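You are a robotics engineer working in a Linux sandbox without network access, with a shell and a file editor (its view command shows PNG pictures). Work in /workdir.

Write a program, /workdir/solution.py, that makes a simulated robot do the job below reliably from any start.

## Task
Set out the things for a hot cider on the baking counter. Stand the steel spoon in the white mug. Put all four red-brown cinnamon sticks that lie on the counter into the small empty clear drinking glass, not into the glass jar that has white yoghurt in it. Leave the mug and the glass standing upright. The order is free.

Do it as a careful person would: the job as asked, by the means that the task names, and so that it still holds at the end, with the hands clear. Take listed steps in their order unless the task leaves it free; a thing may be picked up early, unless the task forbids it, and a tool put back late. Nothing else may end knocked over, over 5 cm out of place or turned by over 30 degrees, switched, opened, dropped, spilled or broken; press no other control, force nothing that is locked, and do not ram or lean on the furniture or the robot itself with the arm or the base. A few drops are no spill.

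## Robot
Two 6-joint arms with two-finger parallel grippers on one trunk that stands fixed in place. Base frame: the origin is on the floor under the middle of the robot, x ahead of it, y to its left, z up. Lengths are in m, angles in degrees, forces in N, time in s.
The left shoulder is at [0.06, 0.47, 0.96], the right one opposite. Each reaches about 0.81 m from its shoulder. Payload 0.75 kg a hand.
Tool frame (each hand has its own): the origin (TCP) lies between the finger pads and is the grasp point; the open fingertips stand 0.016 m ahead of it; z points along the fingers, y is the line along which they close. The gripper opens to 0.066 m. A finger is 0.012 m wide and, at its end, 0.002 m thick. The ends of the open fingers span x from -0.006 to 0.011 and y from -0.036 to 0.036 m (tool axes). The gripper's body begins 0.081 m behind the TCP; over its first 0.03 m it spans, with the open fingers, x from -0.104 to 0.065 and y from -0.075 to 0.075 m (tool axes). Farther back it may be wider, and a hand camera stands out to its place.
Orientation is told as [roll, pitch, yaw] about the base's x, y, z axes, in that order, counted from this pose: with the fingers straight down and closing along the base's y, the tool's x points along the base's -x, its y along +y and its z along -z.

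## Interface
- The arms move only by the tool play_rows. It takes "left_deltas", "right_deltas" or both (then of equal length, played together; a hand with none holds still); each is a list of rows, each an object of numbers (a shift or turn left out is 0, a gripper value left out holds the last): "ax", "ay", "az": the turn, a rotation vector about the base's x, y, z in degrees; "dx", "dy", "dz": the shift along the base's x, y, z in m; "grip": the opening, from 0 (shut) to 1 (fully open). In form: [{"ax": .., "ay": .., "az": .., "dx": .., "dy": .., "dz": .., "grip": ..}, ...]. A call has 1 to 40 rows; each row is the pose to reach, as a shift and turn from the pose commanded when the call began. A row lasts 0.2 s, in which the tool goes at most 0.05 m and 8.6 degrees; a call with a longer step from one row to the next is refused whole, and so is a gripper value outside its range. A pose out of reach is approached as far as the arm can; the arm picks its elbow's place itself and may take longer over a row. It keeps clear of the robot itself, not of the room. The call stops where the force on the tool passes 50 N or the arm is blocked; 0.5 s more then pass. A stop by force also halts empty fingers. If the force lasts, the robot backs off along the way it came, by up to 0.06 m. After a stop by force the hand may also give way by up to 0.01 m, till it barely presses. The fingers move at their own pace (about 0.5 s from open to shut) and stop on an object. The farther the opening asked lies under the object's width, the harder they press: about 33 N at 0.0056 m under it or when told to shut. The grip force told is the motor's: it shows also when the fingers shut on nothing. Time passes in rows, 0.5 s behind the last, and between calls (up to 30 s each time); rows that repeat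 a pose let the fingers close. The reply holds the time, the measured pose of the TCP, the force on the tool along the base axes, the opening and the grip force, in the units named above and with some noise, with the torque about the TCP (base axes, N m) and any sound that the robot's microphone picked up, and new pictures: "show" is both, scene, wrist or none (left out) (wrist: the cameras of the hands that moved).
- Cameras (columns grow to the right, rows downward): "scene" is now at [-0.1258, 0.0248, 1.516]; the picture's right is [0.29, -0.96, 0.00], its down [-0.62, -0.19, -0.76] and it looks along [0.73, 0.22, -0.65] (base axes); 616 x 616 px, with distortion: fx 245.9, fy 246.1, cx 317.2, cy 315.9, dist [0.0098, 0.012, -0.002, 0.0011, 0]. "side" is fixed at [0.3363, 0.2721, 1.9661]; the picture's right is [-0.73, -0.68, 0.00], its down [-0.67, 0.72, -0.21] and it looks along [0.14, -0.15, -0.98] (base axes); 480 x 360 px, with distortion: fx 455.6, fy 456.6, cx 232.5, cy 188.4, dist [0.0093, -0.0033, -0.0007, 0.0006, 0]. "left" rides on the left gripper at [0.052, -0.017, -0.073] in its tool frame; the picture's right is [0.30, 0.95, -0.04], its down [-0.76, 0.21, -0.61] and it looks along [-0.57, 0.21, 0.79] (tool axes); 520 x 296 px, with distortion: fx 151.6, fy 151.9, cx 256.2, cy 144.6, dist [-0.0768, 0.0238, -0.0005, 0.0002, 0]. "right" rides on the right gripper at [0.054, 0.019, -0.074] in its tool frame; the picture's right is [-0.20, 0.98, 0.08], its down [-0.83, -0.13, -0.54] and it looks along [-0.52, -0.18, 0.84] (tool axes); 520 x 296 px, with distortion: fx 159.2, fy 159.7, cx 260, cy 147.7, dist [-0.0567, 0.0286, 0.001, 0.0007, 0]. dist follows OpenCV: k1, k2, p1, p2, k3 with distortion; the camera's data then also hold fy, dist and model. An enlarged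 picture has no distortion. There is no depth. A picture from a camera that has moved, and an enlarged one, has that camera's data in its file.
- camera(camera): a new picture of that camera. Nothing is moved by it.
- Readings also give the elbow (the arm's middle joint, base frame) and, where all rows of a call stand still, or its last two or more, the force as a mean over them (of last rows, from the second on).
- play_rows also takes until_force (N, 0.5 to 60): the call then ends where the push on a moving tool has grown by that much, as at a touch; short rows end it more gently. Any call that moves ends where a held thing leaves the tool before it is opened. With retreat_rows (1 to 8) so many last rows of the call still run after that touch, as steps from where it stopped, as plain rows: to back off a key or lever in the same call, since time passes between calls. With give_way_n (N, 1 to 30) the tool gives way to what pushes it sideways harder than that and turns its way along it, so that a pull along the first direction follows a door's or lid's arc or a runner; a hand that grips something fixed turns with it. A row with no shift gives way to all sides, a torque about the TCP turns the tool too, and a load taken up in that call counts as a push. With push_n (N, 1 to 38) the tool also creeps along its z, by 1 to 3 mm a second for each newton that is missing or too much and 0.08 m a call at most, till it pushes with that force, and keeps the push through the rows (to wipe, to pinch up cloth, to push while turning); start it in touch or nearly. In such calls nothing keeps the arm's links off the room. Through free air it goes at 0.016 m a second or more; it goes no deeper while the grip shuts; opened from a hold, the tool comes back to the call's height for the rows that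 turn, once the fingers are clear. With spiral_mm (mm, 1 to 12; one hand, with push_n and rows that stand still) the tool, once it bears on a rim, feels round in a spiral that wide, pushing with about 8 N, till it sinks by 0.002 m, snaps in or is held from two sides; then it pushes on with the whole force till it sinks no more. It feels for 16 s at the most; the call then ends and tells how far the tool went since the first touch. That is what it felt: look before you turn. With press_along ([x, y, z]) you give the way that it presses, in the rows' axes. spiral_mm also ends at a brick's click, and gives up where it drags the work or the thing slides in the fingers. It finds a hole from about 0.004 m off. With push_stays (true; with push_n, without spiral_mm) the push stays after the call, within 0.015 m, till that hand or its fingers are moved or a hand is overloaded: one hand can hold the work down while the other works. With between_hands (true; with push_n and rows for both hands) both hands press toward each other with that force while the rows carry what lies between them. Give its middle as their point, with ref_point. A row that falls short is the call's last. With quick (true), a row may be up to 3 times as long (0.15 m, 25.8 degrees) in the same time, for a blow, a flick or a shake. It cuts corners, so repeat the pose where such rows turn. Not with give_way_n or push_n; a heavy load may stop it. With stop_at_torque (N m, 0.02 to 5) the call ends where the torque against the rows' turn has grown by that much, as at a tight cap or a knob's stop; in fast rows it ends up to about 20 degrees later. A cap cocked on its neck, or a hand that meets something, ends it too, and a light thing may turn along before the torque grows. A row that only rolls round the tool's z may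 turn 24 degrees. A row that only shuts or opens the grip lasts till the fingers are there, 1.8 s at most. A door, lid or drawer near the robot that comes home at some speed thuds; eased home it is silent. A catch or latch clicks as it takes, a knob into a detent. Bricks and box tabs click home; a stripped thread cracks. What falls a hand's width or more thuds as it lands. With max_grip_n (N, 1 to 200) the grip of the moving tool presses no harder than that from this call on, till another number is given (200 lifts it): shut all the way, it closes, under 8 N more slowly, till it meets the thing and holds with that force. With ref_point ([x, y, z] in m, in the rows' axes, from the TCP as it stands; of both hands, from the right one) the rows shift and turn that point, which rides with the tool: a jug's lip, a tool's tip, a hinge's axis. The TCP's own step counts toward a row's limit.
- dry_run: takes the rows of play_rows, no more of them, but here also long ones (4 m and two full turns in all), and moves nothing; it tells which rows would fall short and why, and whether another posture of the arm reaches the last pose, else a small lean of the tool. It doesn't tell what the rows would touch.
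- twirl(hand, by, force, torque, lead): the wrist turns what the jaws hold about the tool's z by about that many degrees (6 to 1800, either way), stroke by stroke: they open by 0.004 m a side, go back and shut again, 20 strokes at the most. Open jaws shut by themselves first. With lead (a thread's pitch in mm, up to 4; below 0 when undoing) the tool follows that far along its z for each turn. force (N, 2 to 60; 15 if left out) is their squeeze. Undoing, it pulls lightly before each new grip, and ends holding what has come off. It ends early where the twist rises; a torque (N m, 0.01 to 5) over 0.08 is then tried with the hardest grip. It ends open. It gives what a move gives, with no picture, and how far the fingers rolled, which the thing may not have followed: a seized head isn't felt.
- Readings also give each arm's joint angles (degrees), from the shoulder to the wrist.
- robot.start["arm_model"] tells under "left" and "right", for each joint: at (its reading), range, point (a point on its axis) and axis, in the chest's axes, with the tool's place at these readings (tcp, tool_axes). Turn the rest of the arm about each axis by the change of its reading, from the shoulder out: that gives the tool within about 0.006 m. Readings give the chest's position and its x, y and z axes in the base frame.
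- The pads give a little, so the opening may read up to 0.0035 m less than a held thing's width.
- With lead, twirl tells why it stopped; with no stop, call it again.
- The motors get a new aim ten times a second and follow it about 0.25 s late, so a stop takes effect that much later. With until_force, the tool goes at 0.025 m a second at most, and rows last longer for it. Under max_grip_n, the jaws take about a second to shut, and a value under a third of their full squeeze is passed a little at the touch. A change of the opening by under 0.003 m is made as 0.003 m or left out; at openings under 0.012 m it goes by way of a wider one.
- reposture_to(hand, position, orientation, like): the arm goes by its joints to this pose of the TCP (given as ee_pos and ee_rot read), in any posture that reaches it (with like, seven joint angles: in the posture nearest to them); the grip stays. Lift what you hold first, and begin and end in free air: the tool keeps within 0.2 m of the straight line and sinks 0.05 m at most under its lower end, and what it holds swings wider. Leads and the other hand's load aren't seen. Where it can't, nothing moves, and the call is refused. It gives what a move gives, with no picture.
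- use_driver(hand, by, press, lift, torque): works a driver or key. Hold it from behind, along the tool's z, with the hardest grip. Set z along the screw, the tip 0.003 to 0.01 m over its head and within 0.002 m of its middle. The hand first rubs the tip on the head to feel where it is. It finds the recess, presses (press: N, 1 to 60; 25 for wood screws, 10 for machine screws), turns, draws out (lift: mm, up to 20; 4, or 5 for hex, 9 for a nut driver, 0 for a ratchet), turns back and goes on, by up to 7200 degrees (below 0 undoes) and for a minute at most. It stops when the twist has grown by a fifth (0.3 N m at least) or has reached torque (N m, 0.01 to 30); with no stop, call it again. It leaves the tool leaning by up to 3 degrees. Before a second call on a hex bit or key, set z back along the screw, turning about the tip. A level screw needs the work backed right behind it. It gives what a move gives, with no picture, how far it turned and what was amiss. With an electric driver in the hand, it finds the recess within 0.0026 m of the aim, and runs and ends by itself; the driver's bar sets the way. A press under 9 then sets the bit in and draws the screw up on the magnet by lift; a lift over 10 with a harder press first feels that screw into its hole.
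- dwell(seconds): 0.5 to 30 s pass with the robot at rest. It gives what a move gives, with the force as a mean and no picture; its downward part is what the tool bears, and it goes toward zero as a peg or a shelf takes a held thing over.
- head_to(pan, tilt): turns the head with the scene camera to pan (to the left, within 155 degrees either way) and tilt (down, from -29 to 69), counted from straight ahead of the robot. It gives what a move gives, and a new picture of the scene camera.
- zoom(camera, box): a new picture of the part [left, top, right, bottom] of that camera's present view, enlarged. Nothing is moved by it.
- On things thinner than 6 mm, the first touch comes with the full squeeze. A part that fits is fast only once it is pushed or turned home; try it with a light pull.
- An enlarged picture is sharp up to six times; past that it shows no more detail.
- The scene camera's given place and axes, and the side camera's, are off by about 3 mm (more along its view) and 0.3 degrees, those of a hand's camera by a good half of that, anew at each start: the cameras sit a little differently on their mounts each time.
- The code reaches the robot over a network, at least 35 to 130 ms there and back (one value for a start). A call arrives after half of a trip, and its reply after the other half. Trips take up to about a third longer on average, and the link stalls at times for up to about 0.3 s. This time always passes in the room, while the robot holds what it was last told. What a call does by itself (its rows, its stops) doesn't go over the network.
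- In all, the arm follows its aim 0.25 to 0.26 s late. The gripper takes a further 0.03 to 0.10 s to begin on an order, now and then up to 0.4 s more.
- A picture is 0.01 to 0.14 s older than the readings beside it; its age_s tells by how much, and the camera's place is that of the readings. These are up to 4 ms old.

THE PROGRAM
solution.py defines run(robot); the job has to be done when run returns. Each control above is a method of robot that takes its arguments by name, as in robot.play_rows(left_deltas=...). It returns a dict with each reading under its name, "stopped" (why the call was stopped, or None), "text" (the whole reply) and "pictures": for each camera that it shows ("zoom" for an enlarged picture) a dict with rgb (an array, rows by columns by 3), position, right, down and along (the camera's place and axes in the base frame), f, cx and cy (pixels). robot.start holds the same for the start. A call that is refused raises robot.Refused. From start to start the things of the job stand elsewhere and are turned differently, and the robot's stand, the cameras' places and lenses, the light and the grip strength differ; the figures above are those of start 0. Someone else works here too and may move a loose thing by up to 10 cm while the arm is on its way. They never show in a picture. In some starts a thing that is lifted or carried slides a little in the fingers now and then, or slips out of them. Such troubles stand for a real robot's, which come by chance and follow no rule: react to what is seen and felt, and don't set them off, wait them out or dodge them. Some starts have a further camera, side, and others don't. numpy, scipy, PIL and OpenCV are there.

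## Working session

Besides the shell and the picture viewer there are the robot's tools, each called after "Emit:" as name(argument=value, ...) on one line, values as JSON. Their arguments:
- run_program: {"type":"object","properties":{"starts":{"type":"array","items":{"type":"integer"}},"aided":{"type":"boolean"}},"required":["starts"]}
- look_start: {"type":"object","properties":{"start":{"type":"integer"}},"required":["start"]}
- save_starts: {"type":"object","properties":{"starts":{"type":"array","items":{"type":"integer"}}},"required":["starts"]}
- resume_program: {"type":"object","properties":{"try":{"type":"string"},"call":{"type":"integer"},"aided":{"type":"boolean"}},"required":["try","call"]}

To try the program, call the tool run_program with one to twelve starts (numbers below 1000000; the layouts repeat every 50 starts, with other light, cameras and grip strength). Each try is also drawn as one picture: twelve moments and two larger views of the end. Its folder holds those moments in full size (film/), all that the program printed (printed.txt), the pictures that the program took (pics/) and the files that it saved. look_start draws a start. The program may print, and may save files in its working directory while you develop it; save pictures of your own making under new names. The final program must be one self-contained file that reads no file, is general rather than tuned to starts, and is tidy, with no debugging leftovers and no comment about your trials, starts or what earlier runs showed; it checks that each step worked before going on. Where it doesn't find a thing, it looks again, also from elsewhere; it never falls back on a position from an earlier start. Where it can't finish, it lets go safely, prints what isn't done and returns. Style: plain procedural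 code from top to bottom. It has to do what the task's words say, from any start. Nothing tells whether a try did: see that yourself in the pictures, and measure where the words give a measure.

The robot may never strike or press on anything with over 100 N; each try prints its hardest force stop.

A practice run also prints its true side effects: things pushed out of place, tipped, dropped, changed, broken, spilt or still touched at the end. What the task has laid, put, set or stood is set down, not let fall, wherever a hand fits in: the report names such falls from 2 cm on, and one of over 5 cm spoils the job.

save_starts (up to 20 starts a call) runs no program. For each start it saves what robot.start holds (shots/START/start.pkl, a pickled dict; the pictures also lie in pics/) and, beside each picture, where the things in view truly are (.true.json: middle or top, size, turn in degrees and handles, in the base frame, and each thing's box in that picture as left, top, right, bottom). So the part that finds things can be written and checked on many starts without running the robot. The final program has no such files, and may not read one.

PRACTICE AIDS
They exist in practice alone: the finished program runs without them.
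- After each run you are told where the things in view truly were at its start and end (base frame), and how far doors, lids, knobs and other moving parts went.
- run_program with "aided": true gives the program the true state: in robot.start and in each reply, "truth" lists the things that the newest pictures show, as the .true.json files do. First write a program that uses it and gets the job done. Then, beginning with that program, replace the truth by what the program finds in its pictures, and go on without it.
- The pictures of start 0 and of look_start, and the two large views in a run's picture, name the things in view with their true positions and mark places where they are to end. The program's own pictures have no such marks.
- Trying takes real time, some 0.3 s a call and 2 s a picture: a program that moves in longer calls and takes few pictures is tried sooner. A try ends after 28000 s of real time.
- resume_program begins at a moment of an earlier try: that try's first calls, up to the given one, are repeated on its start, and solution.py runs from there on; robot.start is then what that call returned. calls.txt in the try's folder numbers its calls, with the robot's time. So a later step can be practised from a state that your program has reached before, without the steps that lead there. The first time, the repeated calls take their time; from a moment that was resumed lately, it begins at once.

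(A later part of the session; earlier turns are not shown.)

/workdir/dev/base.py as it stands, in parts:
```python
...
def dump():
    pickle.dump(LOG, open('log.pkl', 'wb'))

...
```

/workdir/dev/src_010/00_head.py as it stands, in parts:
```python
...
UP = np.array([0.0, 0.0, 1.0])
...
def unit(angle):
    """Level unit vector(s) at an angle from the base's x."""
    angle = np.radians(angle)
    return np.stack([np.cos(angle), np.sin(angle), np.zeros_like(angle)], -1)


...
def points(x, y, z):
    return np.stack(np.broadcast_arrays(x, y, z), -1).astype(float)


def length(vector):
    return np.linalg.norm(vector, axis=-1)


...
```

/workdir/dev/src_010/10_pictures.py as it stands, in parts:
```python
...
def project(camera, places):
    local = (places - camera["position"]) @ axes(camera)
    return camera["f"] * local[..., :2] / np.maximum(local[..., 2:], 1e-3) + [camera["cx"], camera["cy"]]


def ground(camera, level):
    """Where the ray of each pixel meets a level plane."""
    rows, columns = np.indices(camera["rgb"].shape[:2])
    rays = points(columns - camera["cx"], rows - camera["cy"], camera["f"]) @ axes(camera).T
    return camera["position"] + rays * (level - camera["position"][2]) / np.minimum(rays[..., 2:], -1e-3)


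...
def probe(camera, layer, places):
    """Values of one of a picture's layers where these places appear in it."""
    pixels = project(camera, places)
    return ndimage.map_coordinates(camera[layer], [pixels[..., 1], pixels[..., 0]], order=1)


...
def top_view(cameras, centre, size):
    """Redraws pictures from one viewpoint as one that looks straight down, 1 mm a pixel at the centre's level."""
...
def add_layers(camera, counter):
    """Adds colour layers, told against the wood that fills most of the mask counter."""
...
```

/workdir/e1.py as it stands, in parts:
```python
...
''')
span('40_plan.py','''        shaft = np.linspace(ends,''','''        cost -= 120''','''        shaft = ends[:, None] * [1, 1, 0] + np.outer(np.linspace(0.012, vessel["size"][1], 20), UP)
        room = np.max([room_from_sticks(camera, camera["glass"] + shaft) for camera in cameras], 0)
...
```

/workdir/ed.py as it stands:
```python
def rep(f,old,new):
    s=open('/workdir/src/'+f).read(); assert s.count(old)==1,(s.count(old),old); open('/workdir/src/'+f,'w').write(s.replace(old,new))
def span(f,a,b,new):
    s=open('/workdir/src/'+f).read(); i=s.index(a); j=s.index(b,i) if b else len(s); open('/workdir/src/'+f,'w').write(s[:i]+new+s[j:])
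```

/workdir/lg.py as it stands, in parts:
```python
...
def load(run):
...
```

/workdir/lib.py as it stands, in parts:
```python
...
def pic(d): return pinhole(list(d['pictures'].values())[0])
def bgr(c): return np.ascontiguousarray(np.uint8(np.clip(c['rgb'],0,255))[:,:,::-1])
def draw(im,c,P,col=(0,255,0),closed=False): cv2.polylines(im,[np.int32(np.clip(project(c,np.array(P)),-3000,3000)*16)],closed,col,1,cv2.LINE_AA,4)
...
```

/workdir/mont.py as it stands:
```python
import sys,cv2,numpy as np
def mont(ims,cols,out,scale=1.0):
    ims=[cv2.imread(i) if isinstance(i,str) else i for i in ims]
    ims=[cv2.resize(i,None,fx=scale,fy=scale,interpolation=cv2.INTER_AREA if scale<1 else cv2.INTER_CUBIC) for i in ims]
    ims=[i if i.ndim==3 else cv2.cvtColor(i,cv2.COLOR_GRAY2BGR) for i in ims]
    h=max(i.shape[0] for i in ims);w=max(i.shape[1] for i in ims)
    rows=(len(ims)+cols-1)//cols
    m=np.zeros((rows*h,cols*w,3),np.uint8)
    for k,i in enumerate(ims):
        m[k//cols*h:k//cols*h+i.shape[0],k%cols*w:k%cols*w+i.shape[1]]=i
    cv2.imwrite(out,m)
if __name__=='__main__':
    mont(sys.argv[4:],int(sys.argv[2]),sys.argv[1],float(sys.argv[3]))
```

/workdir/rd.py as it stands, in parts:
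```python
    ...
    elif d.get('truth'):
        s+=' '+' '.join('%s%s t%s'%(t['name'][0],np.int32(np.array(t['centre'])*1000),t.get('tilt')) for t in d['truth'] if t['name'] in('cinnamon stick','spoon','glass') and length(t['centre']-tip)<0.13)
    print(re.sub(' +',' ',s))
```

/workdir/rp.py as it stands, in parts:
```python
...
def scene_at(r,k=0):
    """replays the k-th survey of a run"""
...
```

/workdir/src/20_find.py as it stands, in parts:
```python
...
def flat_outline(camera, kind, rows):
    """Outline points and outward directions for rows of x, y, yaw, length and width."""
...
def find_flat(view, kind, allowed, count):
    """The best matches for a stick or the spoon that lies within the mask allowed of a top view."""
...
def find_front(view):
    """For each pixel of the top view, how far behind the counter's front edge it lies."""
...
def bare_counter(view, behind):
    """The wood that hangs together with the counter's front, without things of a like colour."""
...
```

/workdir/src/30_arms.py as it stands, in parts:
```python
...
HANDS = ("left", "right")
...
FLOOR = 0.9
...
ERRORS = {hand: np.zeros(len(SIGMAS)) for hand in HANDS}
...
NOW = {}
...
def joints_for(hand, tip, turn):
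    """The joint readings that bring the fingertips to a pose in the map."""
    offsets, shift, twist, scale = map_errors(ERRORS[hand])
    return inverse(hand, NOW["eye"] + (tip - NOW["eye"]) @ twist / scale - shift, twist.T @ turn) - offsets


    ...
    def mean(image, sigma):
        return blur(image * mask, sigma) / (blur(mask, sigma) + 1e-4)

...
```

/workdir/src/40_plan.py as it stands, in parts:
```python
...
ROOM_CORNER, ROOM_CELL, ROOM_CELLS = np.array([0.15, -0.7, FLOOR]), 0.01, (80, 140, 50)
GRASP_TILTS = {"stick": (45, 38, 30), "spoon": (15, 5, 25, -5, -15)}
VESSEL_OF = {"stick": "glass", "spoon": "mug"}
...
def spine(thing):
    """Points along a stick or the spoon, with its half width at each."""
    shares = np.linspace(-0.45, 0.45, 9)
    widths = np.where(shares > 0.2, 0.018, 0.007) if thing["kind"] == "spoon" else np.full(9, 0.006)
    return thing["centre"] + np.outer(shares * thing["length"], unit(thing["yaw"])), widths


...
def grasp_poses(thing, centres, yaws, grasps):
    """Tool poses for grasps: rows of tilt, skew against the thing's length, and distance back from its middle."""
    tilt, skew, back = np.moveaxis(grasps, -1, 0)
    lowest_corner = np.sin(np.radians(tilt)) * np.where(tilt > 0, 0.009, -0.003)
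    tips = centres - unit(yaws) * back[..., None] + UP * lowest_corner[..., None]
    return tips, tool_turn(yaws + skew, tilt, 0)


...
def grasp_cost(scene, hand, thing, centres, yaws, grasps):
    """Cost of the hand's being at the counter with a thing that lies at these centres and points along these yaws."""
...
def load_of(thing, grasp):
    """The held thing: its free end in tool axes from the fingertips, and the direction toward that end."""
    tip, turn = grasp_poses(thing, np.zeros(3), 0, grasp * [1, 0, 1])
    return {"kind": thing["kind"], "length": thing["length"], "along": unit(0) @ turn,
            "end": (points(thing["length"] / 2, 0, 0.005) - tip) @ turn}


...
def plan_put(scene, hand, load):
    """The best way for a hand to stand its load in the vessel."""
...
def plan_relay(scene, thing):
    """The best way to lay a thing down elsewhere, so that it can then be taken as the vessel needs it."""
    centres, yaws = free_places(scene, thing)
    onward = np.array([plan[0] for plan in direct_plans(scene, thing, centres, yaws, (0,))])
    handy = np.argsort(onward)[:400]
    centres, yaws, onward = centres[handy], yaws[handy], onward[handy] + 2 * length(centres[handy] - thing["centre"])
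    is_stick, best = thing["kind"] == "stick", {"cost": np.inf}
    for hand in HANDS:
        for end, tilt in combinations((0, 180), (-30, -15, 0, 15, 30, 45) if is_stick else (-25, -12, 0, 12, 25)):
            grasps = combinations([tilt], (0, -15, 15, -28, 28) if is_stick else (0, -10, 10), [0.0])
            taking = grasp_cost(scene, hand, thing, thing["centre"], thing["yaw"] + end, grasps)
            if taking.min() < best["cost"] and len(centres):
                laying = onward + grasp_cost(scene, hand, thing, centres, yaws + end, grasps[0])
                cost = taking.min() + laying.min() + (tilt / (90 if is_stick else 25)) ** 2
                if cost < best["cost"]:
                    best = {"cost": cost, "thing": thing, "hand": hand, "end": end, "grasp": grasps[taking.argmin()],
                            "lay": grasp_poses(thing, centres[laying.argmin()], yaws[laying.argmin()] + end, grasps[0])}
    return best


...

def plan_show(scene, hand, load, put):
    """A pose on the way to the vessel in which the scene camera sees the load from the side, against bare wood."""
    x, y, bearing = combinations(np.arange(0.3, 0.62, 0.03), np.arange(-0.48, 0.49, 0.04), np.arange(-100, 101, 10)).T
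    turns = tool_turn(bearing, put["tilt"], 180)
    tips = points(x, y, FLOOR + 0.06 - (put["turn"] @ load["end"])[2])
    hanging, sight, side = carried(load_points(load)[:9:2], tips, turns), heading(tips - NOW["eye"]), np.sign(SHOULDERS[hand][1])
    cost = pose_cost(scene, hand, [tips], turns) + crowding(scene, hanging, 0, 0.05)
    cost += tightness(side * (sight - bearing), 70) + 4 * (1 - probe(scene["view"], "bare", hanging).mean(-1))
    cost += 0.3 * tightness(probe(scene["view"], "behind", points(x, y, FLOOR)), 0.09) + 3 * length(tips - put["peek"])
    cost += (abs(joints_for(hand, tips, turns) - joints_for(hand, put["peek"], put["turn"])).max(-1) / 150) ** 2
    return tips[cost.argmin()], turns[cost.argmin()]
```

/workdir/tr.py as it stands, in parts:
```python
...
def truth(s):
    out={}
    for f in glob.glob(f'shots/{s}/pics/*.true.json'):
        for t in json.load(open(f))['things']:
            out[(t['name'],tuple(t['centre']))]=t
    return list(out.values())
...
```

```bash
cd /workdir; cat src/70_job.py src/90_debug.py
```

```text
# ---------------------------------------------------------------- the job

def holds(hand):
    return 0.0012 < NOW[hand + "_finger_gap"] < 0.017 and NOW[hand + "_grasp_force"] > 3


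def touch_down(robot, hand, tip, turn):
    """Lowers the fingertips till the counter holds them up, and learns its height from that."""
    for depth in (0.005, 0.009, 0.013, 0.017):
        if not straight(robot, hand, tip - depth * UP, turn, pace=0.012, pressing=True):
            return False
        above = pose_now(hand)[0][2] - tip[2]
        if above + depth > 0.0035:
            learn(hand, error_effects(hand, False)[2:3], np.array([-above]), 0.001 ** 2)
            return above < 0.009
    return False


def pinch(robot, hand, kind, tip, turn):
    """Shuts the fingers: hard on the spoon, gently on a brittle stick, for which they must not drag on the counter."""
    if kind == "spoon":
        set_fingers(robot, hand, 0, max_grip_n=200)
        return
    for height in (0, 0.0015, 0.003):
        straight(robot, hand, tip + height * UP, turn, pressing=True)
        set_fingers(robot, hand, 0, max_grip_n=10)
        if NOW[hand + "_finger_gap"] < 0.013:
            return


def take(robot, scene, plan):
    """Picks a thing up. Returns the load, or None if the hand stays empty."""
    hand, thing, grasp = plan["hand"], plan["thing"], plan["grasp"]
    tip, turn = grasp_poses(thing, thing["centre"], thing["yaw"] + plan["end"], grasp)
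    if not travel(robot, scene, hand, tip + 0.06 * UP, turn, opening=opening_for(grasp[1])):
        return None
    for height in (0.04, 0.015):
        picture = hand_picture(robot, hand)
        locate_hand(hand, picture, scene)
        seen = refind_flat(in_map(hand, picture), thing)
        if not seen and not thing["misses"]:
            return None
        seen = seen or thing  # The scene camera has found it at this place twice.
        tip, turn = grasp_poses(seen, seen["centre"], seen["yaw"] + plan["end"], grasp)
        if not settle(robot, hand, tip + height * UP, turn):
            return None
    if touch_down(robot, hand, tip, turn):
        pinch(robot, hand, thing["kind"], tip, turn)
    if not holds(hand):
        set_fingers(robot, hand, opening_for(grasp[1]))
    straight(robot, hand, tip + 0.06 * UP, turn, pace=0.02)
    return load_of(thing, grasp) if holds(hand) else None


def lay(robot, scene, hand, load, tip, turn):
    """Lays the load flat on the counter."""
    if travel(robot, scene, hand, tip + 0.05 * UP, turn, load):
        locate_hand(hand, hand_picture(robot, hand), scene)
        if settle(robot, hand, tip + 0.015 * UP, turn) and touch_down(robot, hand, tip, turn):
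            straight(robot, hand, tip, turn, pressing=True)
        set_fingers(robot, hand, opening_for(0))
        straight(robot, hand, tip + 0.06 * UP, turn)


def look_into_glass(robot, scene, hand):
    """A close picture of the glass from the hand, with the glass's place in it, or None if it isn't there."""
    picture, glass = hand_picture(robot, hand), scene["glass"]
    locate_hand(hand, picture, scene)
    close = in_map(hand, zoom_at(robot, glass["centre"] + UP * glass["size"][1], 0.07, hand, in_map(hand, picture)))
    seen = refind_glass(close, glass)
    return dict(add_layers(close, True), glass=seen["centre"]) if seen["score"] > 0.35 else None


def look_from_above(robot, scene, hand, turn):
    """Holds the empty hand's camera over the glass, to see where there is room for a further stick."""
    glass, ahead = scene["glass"], turn @ PAST_FINGERS * [1, 1, 0]
    tip = glass["centre"] + ahead / max(length(ahead) / 0.025, 1) + UP * (glass["size"][1] + 0.035)
    straight(robot, hand, tip, turn, opening=FULL_OPENING)
    set_fingers(robot, hand, FULL_OPENING)
    return look_into_glass(robot, scene, hand)


def put(robot, scene, hand, load):
    """Stands the load in its vessel. Returns whether it was let go there."""
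    plan, vessel = plan_put(scene, hand, load), scene[VESSEL_OF[load["kind"]]]
    if plan["cost"] > 40 or not travel(robot, scene, hand, plan["peek"], plan["turn"], load):
        return False
    cameras, turn = [], plan["turn"]
    outer = zoom_at(robot, vessel["centre"] + 0.1 * UP, 0.14)
    if load["kind"] == "stick":
        close, above = look_into_glass(robot, scene, hand), NOW.pop("from above", None)
        if not close:
            return False
        cameras = [dict(scene["view"], glass=vessel["centre"]), close]
        if above and length(above["glass"] - close["glass"]) < 0.008:
            cameras.append(above)
        vessel = dict(vessel, centre=close["glass"])
    else:
        locate_hand(hand, hand_picture(robot, hand), scene)
        if mug_has_moved(scene["view"], outer, vessel):
            return False
    hover, tip = plan_spot(vessel, load, plan, cameras)
    if not (settle(robot, hand, hover, turn) and settle(robot, hand, hover - 0.011 * UP, turn, pace=0.02)):
        return False
    hand_picture(robot, hand)  # LOG
    if not straight(robot, hand, tip, turn, pace=0.01, pressing=True) or length(pose_now(hand)[0] - tip) > 0.02:
        straight(robot, hand, hover, turn, pace=0.02)
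        return False
    hand_picture(robot, hand)  # LOG
    if load["kind"] == "stick":
        set_fingers(robot, hand, NOW[hand + "_finger_gap"] + 0.006)
        straight(robot, hand, points(*tip[:2], FLOOR + vessel["size"][1] + 0.035), turn, pace=0.02)
        NOW["from above"] = look_from_above(robot, scene, hand, turn)
    else:
        set_fingers(robot, hand, 0.03)
        straight(robot, hand, tip - 0.05 * turn[:, 2] + 0.02 * UP, turn, pace=0.02)
        hand_picture(robot, hand)  # LOG
    return True


def next_plan(scene):
    """What to take next: the sticks first, the easiest of them first."""
    things = scene["sticks"] or scene["spoons"]
    best = min((plan_direct(scene, thing) for thing in things), key=lambda plan: plan["cost"])
    if best["cost"] > 4:
        relay = min((plan_relay(scene, thing) for thing in things), key=lambda plan: plan["cost"])
        if relay["cost"] + 3 < best["cost"]:
            return relay
    return best


def run(robot):
    NOW.update(robot.start)
    NOW["scene camera"] = pinhole(call(robot.head_to, pan=0, tilt=45)["pictures"]["scene"])
    NOW["eye"] = NOW["scene camera"]["position"]
    for hand in HANDS:
        hold_at(hand, joints_now(hand), np.zeros(6))
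        play(robot, hand, [joints_for(hand, *rest_pose(hand))])
    scene, load, placed, tried = survey(robot, None), None, [], []
    for _ in range(16):
        if not load:
            scene["sticks"] = scene["sticks"][:4 - placed.count("stick")]
            if not scene["sticks"] and not scene["spoons"]:
                break
            for thing in scene["sticks"] + scene["spoons"]:
                thing["misses"] = sum(length(thing["centre"] - place) < 0.006 for place in tried)
            plan = next_plan(scene)
            if plan["cost"] > 40:
                break
            hand = plan["hand"]
            tried.append(plan["thing"]["centre"])
            load = take(robot, scene, plan)
        if load and "lay" in plan:
            lay(robot, scene, hand, load, *plan["lay"])
        elif load and put(robot, scene, hand, load):
            placed.append(load["kind"])
        travel(robot, scene, hand, *rest_pose(hand), load if holds(hand) else None)
        if not holds(hand):
            load = None
            set_fingers(robot, hand, FULL_OPENING)
        scene = survey(robot, scene)
    print(placed)


# ---- DEBUG WRAPPER (development only)
import pickle, traceback, time
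_LOG, _TXT, _STACK = [], [], []
def _fmt(x):
    if isinstance(x, dict): return '{' + ' '.join('%s=%s' % (k, _fmt(v)) for k, v in x.items() if k in ('kind', 'centre', 'yaw', 'length', 'size', 'score', 'cost', 'hand', 'end', 'grasp', 'thing', 'bearing', 'tilt', 'tip', 'sticks', 'spoons', 'glass', 'mug', 'along', 'lay')) + '}'
    if isinstance(x, (list, tuple)): return '[' + ' '.join(_fmt(v) for v in x) + ']'
    if isinstance(x, np.ndarray): return '(' + ','.join('%.4g' % round(v, 4) for v in x) + ')' if x.ndim == 1 and len(x) < 8 else '.'
    if isinstance(x, float): return '%.4g' % round(x, 4)
    return str(x)
def _say(*a):
    _TXT.append('%d ' % (len(_LOG) - 1) + ' '.join(_fmt(x) for x in a))
def _lite(x):
    if isinstance(x, dict): return {k: _lite(v) for k, v in x.items()}
    if isinstance(x, (list, tuple)): return [_lite(v) for v in x]
    if isinstance(x, np.ndarray): return x if x.size < 2000 else None
    return x if isinstance(x, (int, float, str, bool, np.generic)) else None
def _trace(name, show=True):
    f = globals().get(name)
    if f is None: return
    def g(*a, **k):
        _STACK.append(name); ent = _LOG[-1]; err = dict(ERRORS), dict(COVARIANCE)
        try: r = f(*a, **k)
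        finally: _STACK.pop()
        if show and not any(s.startswith(('next_plan', 'plan_')) for s in _STACK):
            _say(name, r, *([a[2] * ([1000] * 3 + [57.3] * 3)[:len(a[2])]] if name == 'learn' else []))
            _LOG[-1].setdefault('trace', []).append((name, _lite(a), _lite(r), err))
        return r
    globals()[name] = g
class _Robot:
    def __init__(s, r): s.r = r; s.start = r.start; s.Refused = r.Refused; s.note('start', {}, r.start)
    def note(s, name, k, r):
        d = dict(r); d['tag'] = '/'.join([x for x in _STACK[:2]] + [name + str(k.get('camera', ''))]); d['args'] = k; d['errors'] = dict(ERRORS); d['held'] = dict(HELD_AT)
        d['pictures'] = {c: dict(p, rgb=cv2.imencode('.png', np.ascontiguousarray(p['rgb']))[1]) for c, p in r.get('pictures', {}).items()}
        _LOG.append(d)
        if r.get('stopped'): _say('STOPPED', d['tag'], r['stopped'])
        if 'sound' in r['text'] or 'hear' in r['text']: _say('SOUND', d['tag'], [l for l in r['text'].split('\n') if 'sound' in l or 'hear' in l])
    def __getattr__(s, name):
        def f(**k):
            r = getattr(s.r, name)(**k); s.note(name, k, r); return r
        return f
_run = run
def run(robot):
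    for n in 'survey next_plan take lay put plan_put plan_spot plan_show touch_down locate_hand learn refind_flat refind_glass look_into_glass mug_has_moved measure_load find_load look_further is_filled check_vessel'.split(): _trace(n)
    for n in 'settle travel set_fingers straight look_at_vessel'.split(): _trace(n, False)
    try: _run(_Robot(robot))
    except Exception: _say(traceback.format_exc()); print(traceback.format_exc()[-600:])
    pickle.dump(_LOG, open('log.pkl', 'wb')); open('trace.txt', 'w').write('\n'.join(_TXT) + '\n')
```

```bash
cd /workdir; cat rp.py t27.py tr.py sm.py lg.py lib.py ed.py show.py; ls runs shots | head -80
```

```text
from lib import *
class Fake:
    def __init__(s,L,i): s.L=L; s.i=i
    def __getattr__(s,n):
        def f(**k): s.i+=1; return s.L[s.i-1]
        return f
def scene_at(r,k=0):
    """replays the k-th survey of a run"""
    L=lg.load(r); NOW.update(L[1]); NOW['scene camera']=pic(L[1]); NOW['eye']=NOW['scene camera']['position']
    S=[(i,t) for i,d in enumerate(L) for t in d.get('trace',[]) if t[0]=='survey']; e,t=S[k]; i=e
    while L[i-1]['tag'].startswith('survey'): i-=1
    import lib; keep=lib.locate_hand; lib.locate_hand=lambda *a:True
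    sc=survey(Fake(L,i),t[1][1]); lib.locate_hand=keep
    for h in HANDS: ERRORS[h]=L[e]['errors'][h] if isinstance(L[e]['errors'],dict) else 0*SIGMAS
    for x in sc['sticks']+sc['spoons']: x['misses']=0
    return sc,L
from rp import *
sc,L=scene_at('11.0',-1); sp=sc['spoons']; print(sp,sc['mug']['centre'],sc['mug']['size'],len(sc['mug']['handle']))
for h in HANDS: print(h,end_grasps(sc,h,sp[0]))
print(plan_direct(sc,sp[0])['cost'],len(free_places(sc,sp[0])[0]),plan_relay(sc,sp[0])['cost'])
v=sc['view']; H=(sc['room']<0).sum(-1)[::-1,::-1]
im=bgr(v); im[v['clear']<0.5]//=2
cv2.imwrite('v/a.png',np.hstack([cv2.resize(im,(700,400)),cv2.resize(cv2.applyColorMap(np.uint8(H*9),cv2.COLORMAP_JET),(700,400),interpolation=0)]))
import json,pickle,glob,os
def truth(s):
    out={}
    for f in glob.glob(f'shots/{s}/pics/*.true.json'):
        for t in json.load(open(f))['things']:
            out[(t['name'],tuple(t['centre']))]=t
    return list(out.values())
def start(s): return pickle.load(open(f'shots/{s}/start.pkl','rb'))
from lib import *
# compact story of runs
for r in sys.argv[1:]:
    L=lg.load(r); o=''
    for i,d in enumerate(L):
        a=d['args']; h='left' if 'left_deltas' in a else 'right'
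        if 'max_grip_n' in a: o+=' g%.1f/%.0f'%(d[h+'_finger_gap']*1000,d[h+'_grasp_force'])
        if d.get('stopped'): o+=' STOP%d(%s)'%(i,d['stopped'][:14])
        for n,a,res,e in d.get('trace',[]):
            if n=='survey': o+='\n %d S%d/%d'%(i,len(res['sticks']),len(res['spoons']))
            if n=='next_plan' and res: o+=' %s%s c%.0f'%('R' if 'lay' in res else '',res.get('hand','-')[0],res['cost'])+(' %s t%d s%d'%(res['thing']['kind'][:2],*res['grasp'][:2]) if 'grasp' in res else '')
            if n=='refind_flat': o+=' f%.2f'%res['score'] if res else ' f-'
            if n=='refind_glass': o+=' v%.2f'%res['score']
            if n=='plan_put': o+=' p%.0f'%res['cost']
            if n=='mug_has_moved' and res: o+=' MOVED'
            if n in('touch_down','locate_hand') and not res: o+=' !%s%d'%(n[:3],i)
            if n in('take','put','lay'): o+=' %s%s'%(n,'+' if res else '-')
    print(r,len(L),o)
import pickle,cv2,numpy as np,glob
from scipy.spatial.transform import Rotation as Rot
DOWN=np.diag([-1.,1,-1])
def load(run):
    a=str(run).split('.'); run=glob.glob('runs/%03d_start%s'%(int(a[0]),a[1] if len(a)>1 else '*'))[0]
    L=pickle.load(open(run+'/log.pkl','rb'))
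    st={}
    for d in L:
        st.update({k:v for k,v in d.items() if k.startswith(('left','right'))}); d.update(st)
        for p in d.get('pictures',{}).values():
            if p['rgb'].ndim<3: p['rgb']=cv2.imdecode(p['rgb'],1)
    return L
def pose(S,h): return np.array(S[h+'_ee_pos']), Rot.from_euler('xyz',S[h+'_ee_rot'],degrees=True).as_matrix()@DOWN
def proj(c,P):
    d=np.asarray(P,float)-c['position']; z=d@c['along']; x=d@c['right']/z; y=d@c['down']/z
    if 'dist' in c:
        k1,k2,p1,p2,k3=c['dist']; r=x*x+y*y; s=1+k1*r+k2*r*r+k3*r**3
        x,y=x*s+2*p1*x*y+p2*(r+2*x*x),y*s+p1*(r+2*y*y)+2*p2*x*y
    return np.stack([c['f']*x+c['cx'],c.get('fy',c['f'])*y+c['cy']],-1)
def bgr(c): return np.ascontiguousarray(c['rgb'][:,:,::-1])
def line(im,c,P,col=(0,255,0),closed=False):
    cv2.polylines(im,[np.int32(np.clip(proj(c,P),-3000,3000)*16)],closed,col,1,cv2.LINE_AA,4)
import glob,sys,time
for f in sorted(glob.glob('/workdir/src/[0-8]*.py')): exec(compile(open(f).read(),f,'exec'))
import lg
from mont import mont
np.set_printoptions(suppress=True,linewidth=200,precision=3)
def pic(d): return pinhole(list(d['pictures'].values())[0])
def bgr(c): return np.ascontiguousarray(np.uint8(np.clip(c['rgb'],0,255))[:,:,::-1])
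def draw(im,c,P,col=(0,255,0),closed=False): cv2.polylines(im,[np.int32(np.clip(project(c,np.array(P)),-3000,3000)*16)],closed,col,1,cv2.LINE_AA,4)
D1=open('/workdir/D1').read().split()
def rep(f,old,new):
    s=open('/workdir/src/'+f).read(); assert s.count(old)==1,(s.count(old),old); open('/workdir/src/'+f,'w').write(s.replace(old,new))
def span(f,a,b,new):
    s=open('/workdir/src/'+f).read(); i=s.index(a); j=s.index(b,i) if b else len(s); open('/workdir/src/'+f,'w').write(s[:i]+new+s[j:])
import sys,re
from lg import *
from mont import mont
# show.py out cols scale regex runs...
ims=[]
for r in sys.argv[5:]:
    for i,d in enumerate(load(r)):
        if re.search(sys.argv[4],'%s#%d#'%(d['tag'],i)):
            for c in d['pictures'].values():
                im=bgr(c); cv2.putText(im,f"{r}:{i} {d['tag']}",(4,16),0,0.55,(0,255,255),1); ims.append(im)
mont(ims,int(sys.argv[2]),sys.argv[1],float(sys.argv[3]))
runs:
002_start2
003_start2
004_start4
005_start0
005_start1
005_start10
005_start11
005_start13
005_start14
005_start16
005_start17
005_start3
005_start6
005_start8
005_start9
006_start16
006_start2
006_start3
006_start8
007_start16
007_start3
007_start8
008_start12
008_start16
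008_start2
008_start3
008_start4
008_start6
008_start8
008_start9
009_start1
009_start10
009_start13
009_start14
009_start2
009_start5
009_start58
009_start7
010_start1
010_start10
010_start11
010_start17
010_start19
010_start58
010_start7
011_start0
011_start1
011_start15
011_start18
011_start19
011_start8

shots:
0
1
10
11
12
13
14
15
16
17
18
19
2
3
4
5
6
7
8
9
```

View /workdir/start0/pics/000_scene.png

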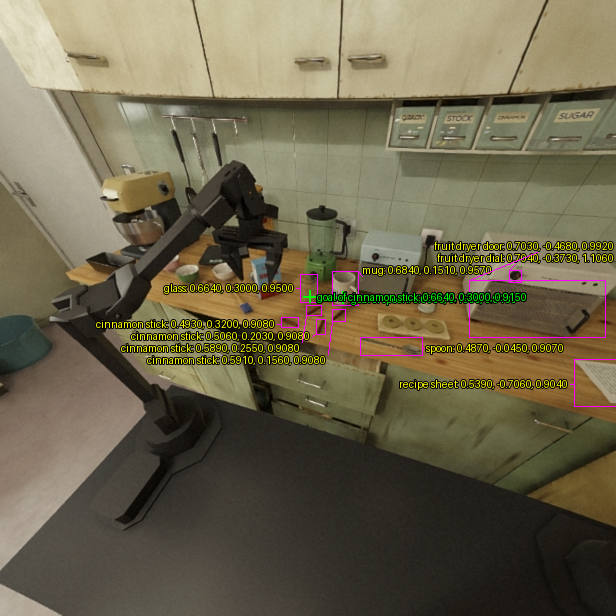

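```bash
cd /workdir; cat > t28.py <<'E'
from rp import *
sc,L=scene_at('11.0',-1); sp=sc['spoons'][0]; print(sp)
for h in HANDS:
    print(h,ERRORS[h][:6])
    for back in (0,0.018):
      for tilt in (-45,-35,-25,-15,0,15,25,35,45):
        g=np.array([tilt,0,back]); tip,turn=grasp_poses(sp,sp['centre'],sp['yaw'],g)
        print(h,back,tilt,joints_for(h,tip,turn),grasp_cost(sc,h,sp,sp['centre'],sp['yaw'],g[None]), plan_put(sc,h,load_of(sp,g))['cost'] if back else '')
E
python3 t28.py; python3 - <<'E'
import sys; sys.path.insert(0,'/workdir')
from tr import *
for s in range(20):
    T=truth(s); print(s,[(t['name'],[round(x,2) for x in t['centre'][:2]],round(t.get('turn',t.get('yaw',0)))) for t in T if t['name'] in('spoon','mug','glass')])
E
```

```text
{'kind': 'spoon', 'centre': array([ 0.495, -0.05 ,  0.9  ]), 'yaw': np.float64(266.32613318378526), 'length': np.float64(0.18788114359609365), 'width': np.float64(0.04256150446869318), 'score': np.float64(0.7891868352890015), 'misses': 0}
left [-0.565 -0.032  0.001  0.721  0.621 -2.157]
left 0 -45 [-57.965  71.548  11.309  31.774 130.873  51.523] [inf] 
left 0 -35 [-56.726  69.6    11.309  23.74  125.257  48.175] [inf] 
left 0 -25 [-55.234  67.919  11.309  16.357 119.215  45.965] [inf] 
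left 0 -15 [-53.496  66.568  11.309   9.35  112.828  44.744] [inf] 
left 0 0 [-50.466  65.313  11.309  -0.971 102.741  44.603] [inf] 
left 0 15 [-47.045  64.944  11.309 -11.696  92.496  46.446] [inf] 
left 0 25 [-44.655  65.446  11.309 -19.4    85.584  48.877] [inf] 
left 0 35 [-42.285  59.044  26.605 -28.692  71.908  56.12 ] [inf] 
left 0 45 [-40.048  51.376  45.876 -42.048  58.602  69.327] [5.096] 
left 0.018 -45 [-57.213  71.42   11.309  32.291 130.577  52.45 ] [inf] inf
left 0.018 -35 [-55.928  69.435  11.309  24.177 125.078  49.142] [inf] inf
left 0.018 -25 [-54.378  67.721  11.309  16.688 119.154  46.957] [inf] 27.963623360184933
left 0.018 -15 [-52.572  66.344  11.309   9.556 112.889  45.756] [inf] 19.294190110464292
left 0.018 0 [-49.422  65.063  11.309  -0.973 102.994  45.646] [inf] 3.6769323641882337
left 0.018 15 [-45.864  64.688  11.309 -11.917  92.967  47.524] [inf] 1.407975721258294
left 0.018 25 [-43.379  65.201  11.309 -19.763  86.216  49.975] [inf] 0.7462473524908863
left 0.018 35 [-40.917  53.224  37.919 -30.097  67.74   60.188] [inf] 0.9746733742639707
left 0.018 45 [-38.593  48.178  51.972 -43.667  57.415  72.855] [3.627] 1.3519946153583484
right [-0.084 -0.063 -0.083  2.116 -1.878  0.462]
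right 0 -45 [32.558 35.875 75.657 46.301 51.723 99.343] [10.133] 
right 0 -35 [ 35.124  37.864  67.293  30.551  58.008 114.138] [7.609] 
right 0 -25 [ 37.819  41.962  56.291  18.183  68.094 125.16 ] [5.173] 
right 0 -15 [ 40.51   49.147  40.588   8.779  81.968 132.625] [inf] 
right 0 0 [ 44.315  63.98   11.393  -2.114 106.695 137.335] [inf] 
right 0 15 [ 47.634  65.333  11.393 -12.429 116.765 137.24 ] [inf] 
right 0 25 [ 49.516  66.79   11.393 -19.417 123.12  136.024] [inf] 
right 0 35 [ 51.116  68.601  11.393 -26.777 129.117 133.798] [inf] 
right 0 45 [ 52.434  70.697  11.393 -34.795 134.676 130.413] [inf] 
right 0.018 -45 [ 34.171  38.002  71.806  44.934  51.765 102.341] [12.735] inf
right 0.018 -35 [ 36.629  40.429  62.654  29.373  58.99  116.94 ] [8.888] inf
right 0.018 -25 [ 39.21   45.303  50.145  17.402  70.261 127.603] [5.23] inf
right 0.018 -15 [ 41.786  55.031  29.337   8.418  87.006 134.893] [inf] inf
right 0.018 0 [ 45.427  64.286  11.393  -2.113 106.389 138.447] [inf] inf
right 0.018 15 [ 48.606  65.607  11.393 -12.199 116.662 138.319] [inf] inf
right 0.018 25 [ 50.409  67.033  11.393 -19.05  123.145 137.085] [inf] inf
right 0.018 35 [ 51.944  68.805  11.393 -26.292 129.268 134.838] [inf] inf
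right 0.018 45 [ 53.209  70.858  11.393 -34.22  134.952 131.416] [inf] inf
0 [('spoon', [0.49, -0.04], -94), ('mug', [0.68, 0.15], -129), ('glass', [0.66, 0.3], -152), ('mug', [0.23, -0.83], 147)]
1 [('spoon', [0.37, -0.1], 88), ('mug', [0.52, 0.19], 29), ('glass', [0.54, 0.05], 18)]
2 [('spoon', [0.33, -0.22], -112), ('mug', [0.47, -0.06], 95), ('glass', [0.51, 0.11], -55)]
3 [('spoon', [0.35, -0.15], -86), ('mug', [0.55, 0.07], 92), ('glass', [0.57, 0.25], 30)]
4 [('spoon', [0.38, -0.2], 88), ('mug', [0.56, -0.06], -87), ('glass', [0.6, 0.09], -170)]
5 [('spoon', [0.38, -0.09], 93), ('mug', [0.55, -0.03], 91), ('glass', [0.55, 0.15], -81)]
6 [('spoon', [0.35, -0.21], -85), ('mug', [0.54, -0.05], -110), ('glass', [0.55, 0.05], -150)]
7 [('spoon', [0.3, -0.07], 82), ('mug', [0.5, -0.03], 116), ('glass', [0.52, 0.13], 4)]
8 [('spoon', [0.39, -0.15], 92), ('mug', [0.6, 0.01], -60), ('glass', [0.48, 0.2], 154)]
9 [('spoon', [0.38, -0.24], 94), ('mug', [0.55, -0.1], 67), ('glass', [0.58, 0.1], 84)]
10 [('spoon', [0.41, -0.32], 78), ('mug', [0.6, -0.25], 103), ('glass', [0.64, -0.1], 106)]
11 [('spoon', [0.37, -0.17], 95), ('mug', [0.55, -0.2], 166), ('glass', [0.55, 0.11], 33)]
12 [('spoon', [0.35, -0.06], 77), ('mug', [0.51, 0.02], 96), ('glass', [0.56, 0.19], 29)]
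13 [('spoon', [0.37, -0.17], 95), ('mug', [0.51, -0.1], 155), ('glass', [0.56, 0.01], -4)]
14 [('spoon', [0.44, -0.17], -106), ('mug', [0.63, -0.11], -165), ('glass', [0.68, 0.14], 56)]
15 [('spoon', [0.3, -0.19], 77), ('mug', [0.53, -0.06], 53), ('glass', [0.45, 0.12], 28)]
16 [('spoon', [0.36, -0.15], -88), ('mug', [0.55, -0.09], 19), ('glass', [0.56, -0.0], -139)]
17 [('spoon', [0.4, -0.18], -97), ('mug', [0.62, -0.08], 67), ('glass', [0.56, 0.09], 118)]
18 [('spoon', [0.39, -0.18], -92), ('mug', [0.58, -0.06], -71), ('glass', [0.57, 0.16], -55)]
19 [('spoon', [0.31, -0.21], -104), ('mug', [0.49, -0.11], -88), ('glass', [0.53, 0.08], -86)]
```

```bash
cd /workdir; python3 - <<'E'
from ed import *
rep('40_plan.py','"spoon": (15, 5, 25, -5, -15)}','"spoon": (15, 5, 25, 35, 45, -5, -15)}')
rep('40_plan.py','(-30, -15, 0, 15, 30, 45) if is_stick else (-25, -12, 0, 12, 25))','(0, -13, 13, -26, 26, -42, 42))')
span('40_plan.py','\n\ndef plan_show',None,'')
E
tail -5 src/40_plan.py; python3 t27.py | tail -3
cat > t29.py <<'E'
from rp import *
from tr import truth
import os
runs={}
for d in sorted(os.listdir('runs')):
    n,s=d.split('_start'); runs[int(s)]='%d.%s'%(int(n),s)
import pickle
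out={}
for s,r in sorted(runs.items()):
    L=lg.load(r); NOW.update(L[1]); NOW['scene camera']=pic(L[1]); NOW['eye']=NOW['scene camera']['position']
    Z=[d for d in L if d['tag'].startswith('survey') and 'zoom' in d['tag']][:3]
    out[s]=(NOW['eye'],[pic(d) for d in Z])
pickle.dump(out,open('dev/tiles.pkl','wb')); print(runs)
E
python3 t29.py
```

```text
    cost = crowding(scene, *arm_balls(hand, between), 0.05) + crowding(scene, low, 0, 0.05) + np.minimum(strain(between), 10) / 5
    if load is not None:  # What slips out should land on the counter, and not from high up.
        behind = probe(scene["view"], "behind", points(low[..., 0], low[..., 1], FLOOR)).mean(-1)
        cost += 3 * np.clip(1 - behind / 0.07, 0, 1) + 3 * low[..., 2].mean(-1)
    return routes[(cost.mean(1) + 0.3 * cost.max(1) + 4 * length(detours)).argmin(), 1:]
       [ -5.   ,   0.   ,   0.027],
       [-15.   ,   0.   ,   0.027]]), array([inf, inf, inf, inf, inf, inf, inf]))
4.435275157389396 214 7.225534858610878
{2: '9.2', 4: '8.4', 0: '11.0', 1: '11.1', 10: '10.10', 11: '10.11', 13: '9.13', 14: '9.14', 16: '8.16', 17: '10.17', 3: '8.3', 6: '8.6', 8: '11.8', 9: '8.9', 12: '8.12', 5: '9.5', 58: '10.58', 7: '10.7', 19: '11.19', 15: '11.15', 18: '11.18'}
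```

```bash
cd /workdir; cat > t30.py <<'E'
from lib import *
from tr import truth
import pickle
from multiprocessing import Pool
T=pickle.load(open('dev/tiles.pkl','rb'))
def one(s):
    eye,tiles=T[s]; NOW['eye']=eye
    view = top_view(tiles, points(0.55, 0, FLOOR), (800, 1400))
    x, y, _ = np.moveaxis(ground(view, FLOOR), -1, 0)
    add_layers(view, (x > 0.4) & (x < 0.7))
    view["behind"] = find_front(view)
    view["bare"] = np.float32(bare_counter(view, view["behind"]))
    allowed=(view["behind"] > -0.005) & (x < 0.82) & (abs(y) < 0.62)
    tr=np.array([t['centre'] for t in truth(s%50) if t['name']=='cinnamon stick'])
    tr=eye+(tr-eye)*((eye[2]-FLOOR-0.005)/(eye[2]-tr[:,2:]))
    o=[]
    for c in find_flat(view,'stick',allowed,9):
        true=length((tr-c['centre'])[:,:2]).min()<0.02
        ring=probe(view, "bare", c["centre"] + 0.06 * unit(np.arange(0, 360, 10))).mean()
        sp=spine(c)[0]+0.006*UP
        p=np.int32(project(view,c['centre'])); im=bgr(view); draw(im,view,flat_outline(view,'stick',np.array([[*c['centre'][:2],c['yaw'],c['length']+0.012,c['width']+0.012]]))[0][0,[0,16,17,1]],closed=True)
        im=cv2.copyMakeBorder(im,80,80,80,80,0)[p[1]:p[1]+160,p[0]:p[0]+160]
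        o.append((s,true,c['score'],ring,c['length'],c['width'],np.median(probe(view,'red',sp)),np.median(probe(view,'light',sp)),np.median(probe(view,'light',sp)-probe(view,'white',sp)),np.std(probe(view,'red',sp)),im))
    return o
R=sum(Pool(8).map(one,sorted(T)),[])
A=np.array([r[:-1] for r in R],float)
print('s true score ring len wid red light yellow sd')
t=A[A[:,1]>0]; print(len(t)); print(t.min(0)); print(np.median(t,0)); print(t.max(0))
F=[r for r in R if not r[1] and r[2]>0.45 or r[1] and (r[3]<0.62 or r[2]<0.66)]
ims=[]
for r in F:
    print(np.array(r[:-1],float)); im=r[-1].copy(); cv2.putText(im,'%d %d %.2f'%r[:3],(2,14),0,0.45,(0,255,255),1); ims.append(im)
mont(ims,7,'v/a.png',1.2)
E
python3 t30.py; nproc
```

```text
s true score ring len wid red light yellow sd
87
[ 0.     1.     0.33   0.5    0.061  0.008  0.195 -0.995 -0.278  0.004]
[10.     1.     0.82   0.943  0.071  0.011  0.365 -0.628 -0.107  0.024]
[58.     1.     0.906  1.     0.076  0.013  0.505 -0.255  0.32   0.076]
[ 0.     0.     0.847  0.444  0.068  0.017  1.194 -1.776  0.333  0.016]
[ 0.     0.     0.778  0.25   0.061  0.007  0.872 -1.398  0.806  0.116]
[ 0.     0.     0.712  0.     0.061  0.007  0.842 -1.382  0.773  0.163]
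[ 0.     0.     0.498  0.417  0.067  0.009  1.092 -1.599  0.385  0.452]
[ 0.     0.     0.452  0.557  0.065  0.01   1.073 -1.812  0.285  0.097]
[ 1.     0.     0.47   0.668  0.07   0.011  0.193 -0.803 -0.053  0.072]
[ 1.     1.     0.358  0.917  0.061  0.008  0.318 -0.531 -0.     0.048]
[ 2.     1.     0.85   0.583  0.072  0.011  0.415 -0.599 -0.143  0.009]
[ 2.     0.     0.605  0.447  0.061  0.007  0.777 -1.137  0.309  0.152]
[ 2.     0.     0.539  0.456  0.062  0.007  0.784 -1.167  0.232  0.126]
[ 3.     1.     0.851  0.605  0.07   0.01   0.375 -0.47   0.205  0.013]
[ 4.     0.     0.503  0.197  0.064  0.007  0.353 -0.795 -0.045  0.133]
[ 4.     0.     0.451  0.694  0.061  0.01   0.226 -0.834 -0.045  0.084]
[ 5.     1.     0.824  0.611  0.07   0.01   0.388 -0.612 -0.119  0.062]
[ 6.     1.     0.845  0.593  0.068  0.01   0.329 -0.678 -0.201  0.008]
[ 6.     0.     0.497  0.581  0.066  0.012  1.031 -1.096 -0.051  0.061]
[ 6.     0.     0.495  0.581  0.071  0.016  0.86  -1.029 -0.102  0.06 ]
[ 6.     0.     0.488  0.583  0.07   0.008  0.893 -1.021 -0.031  0.072]
[ 6.     1.     0.33   1.     0.061  0.013  0.289 -0.72  -0.042  0.06 ]
[ 8.     0.     0.512  0.333  0.075  0.014  0.616 -0.547 -0.017  0.108]
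[ 9.     1.     0.846  0.583  0.069  0.01   0.369 -0.682 -0.162  0.026]
[ 9.     0.     0.51   0.472  0.065  0.007  0.407 -0.454 -0.357  0.157]
[10.     0.     0.463  0.5    0.068  0.007  0.433 -1.512 -0.204  0.331]
[11.     0.     0.68   0.27   0.062  0.012  0.895 -1.356 -0.744  0.075]
[11.     1.     0.655  1.     0.068  0.009  0.367 -0.938 -0.066  0.011]
[11.     0.     0.629  0.139  0.061  0.007  0.704 -0.732 -0.255  0.067]
[11.     0.     0.574  0.472  0.062  0.011  0.91  -1.322 -0.721  0.036]
[11.     0.     0.542  0.472  0.068  0.011  0.271 -0.205 -0.453  0.028]
[11.     0.     0.514  0.222  0.068  0.007  0.896 -1.126 -0.754  0.369]
[12.     1.     0.795  0.5    0.075  0.011  0.271 -0.597 -0.13   0.012]
[13.     0.     0.515  0.929  0.061  0.009  0.385 -0.806 -0.193  0.107]
[14.     1.     0.827  0.611  0.064  0.01   0.409 -0.908 -0.193  0.05 ]
[16.     1.     0.788  0.517  0.074  0.012  0.353 -0.751 -0.274  0.015]
[17.     1.     0.654  1.     0.065  0.011  0.302 -0.597 -0.133  0.011]
[17.     0.     0.471  0.694  0.061  0.01   0.278 -1.013 -0.053  0.101]
[18.     0.     0.524  0.722  0.073  0.008  0.33  -1.282 -1.013  0.141]
[19.     1.     0.848  0.556  0.065  0.01   0.364 -0.495  0.113  0.053]
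[58.     0.     0.501  0.465  0.078  0.013  0.633 -0.516 -0.189  0.131]
2
```

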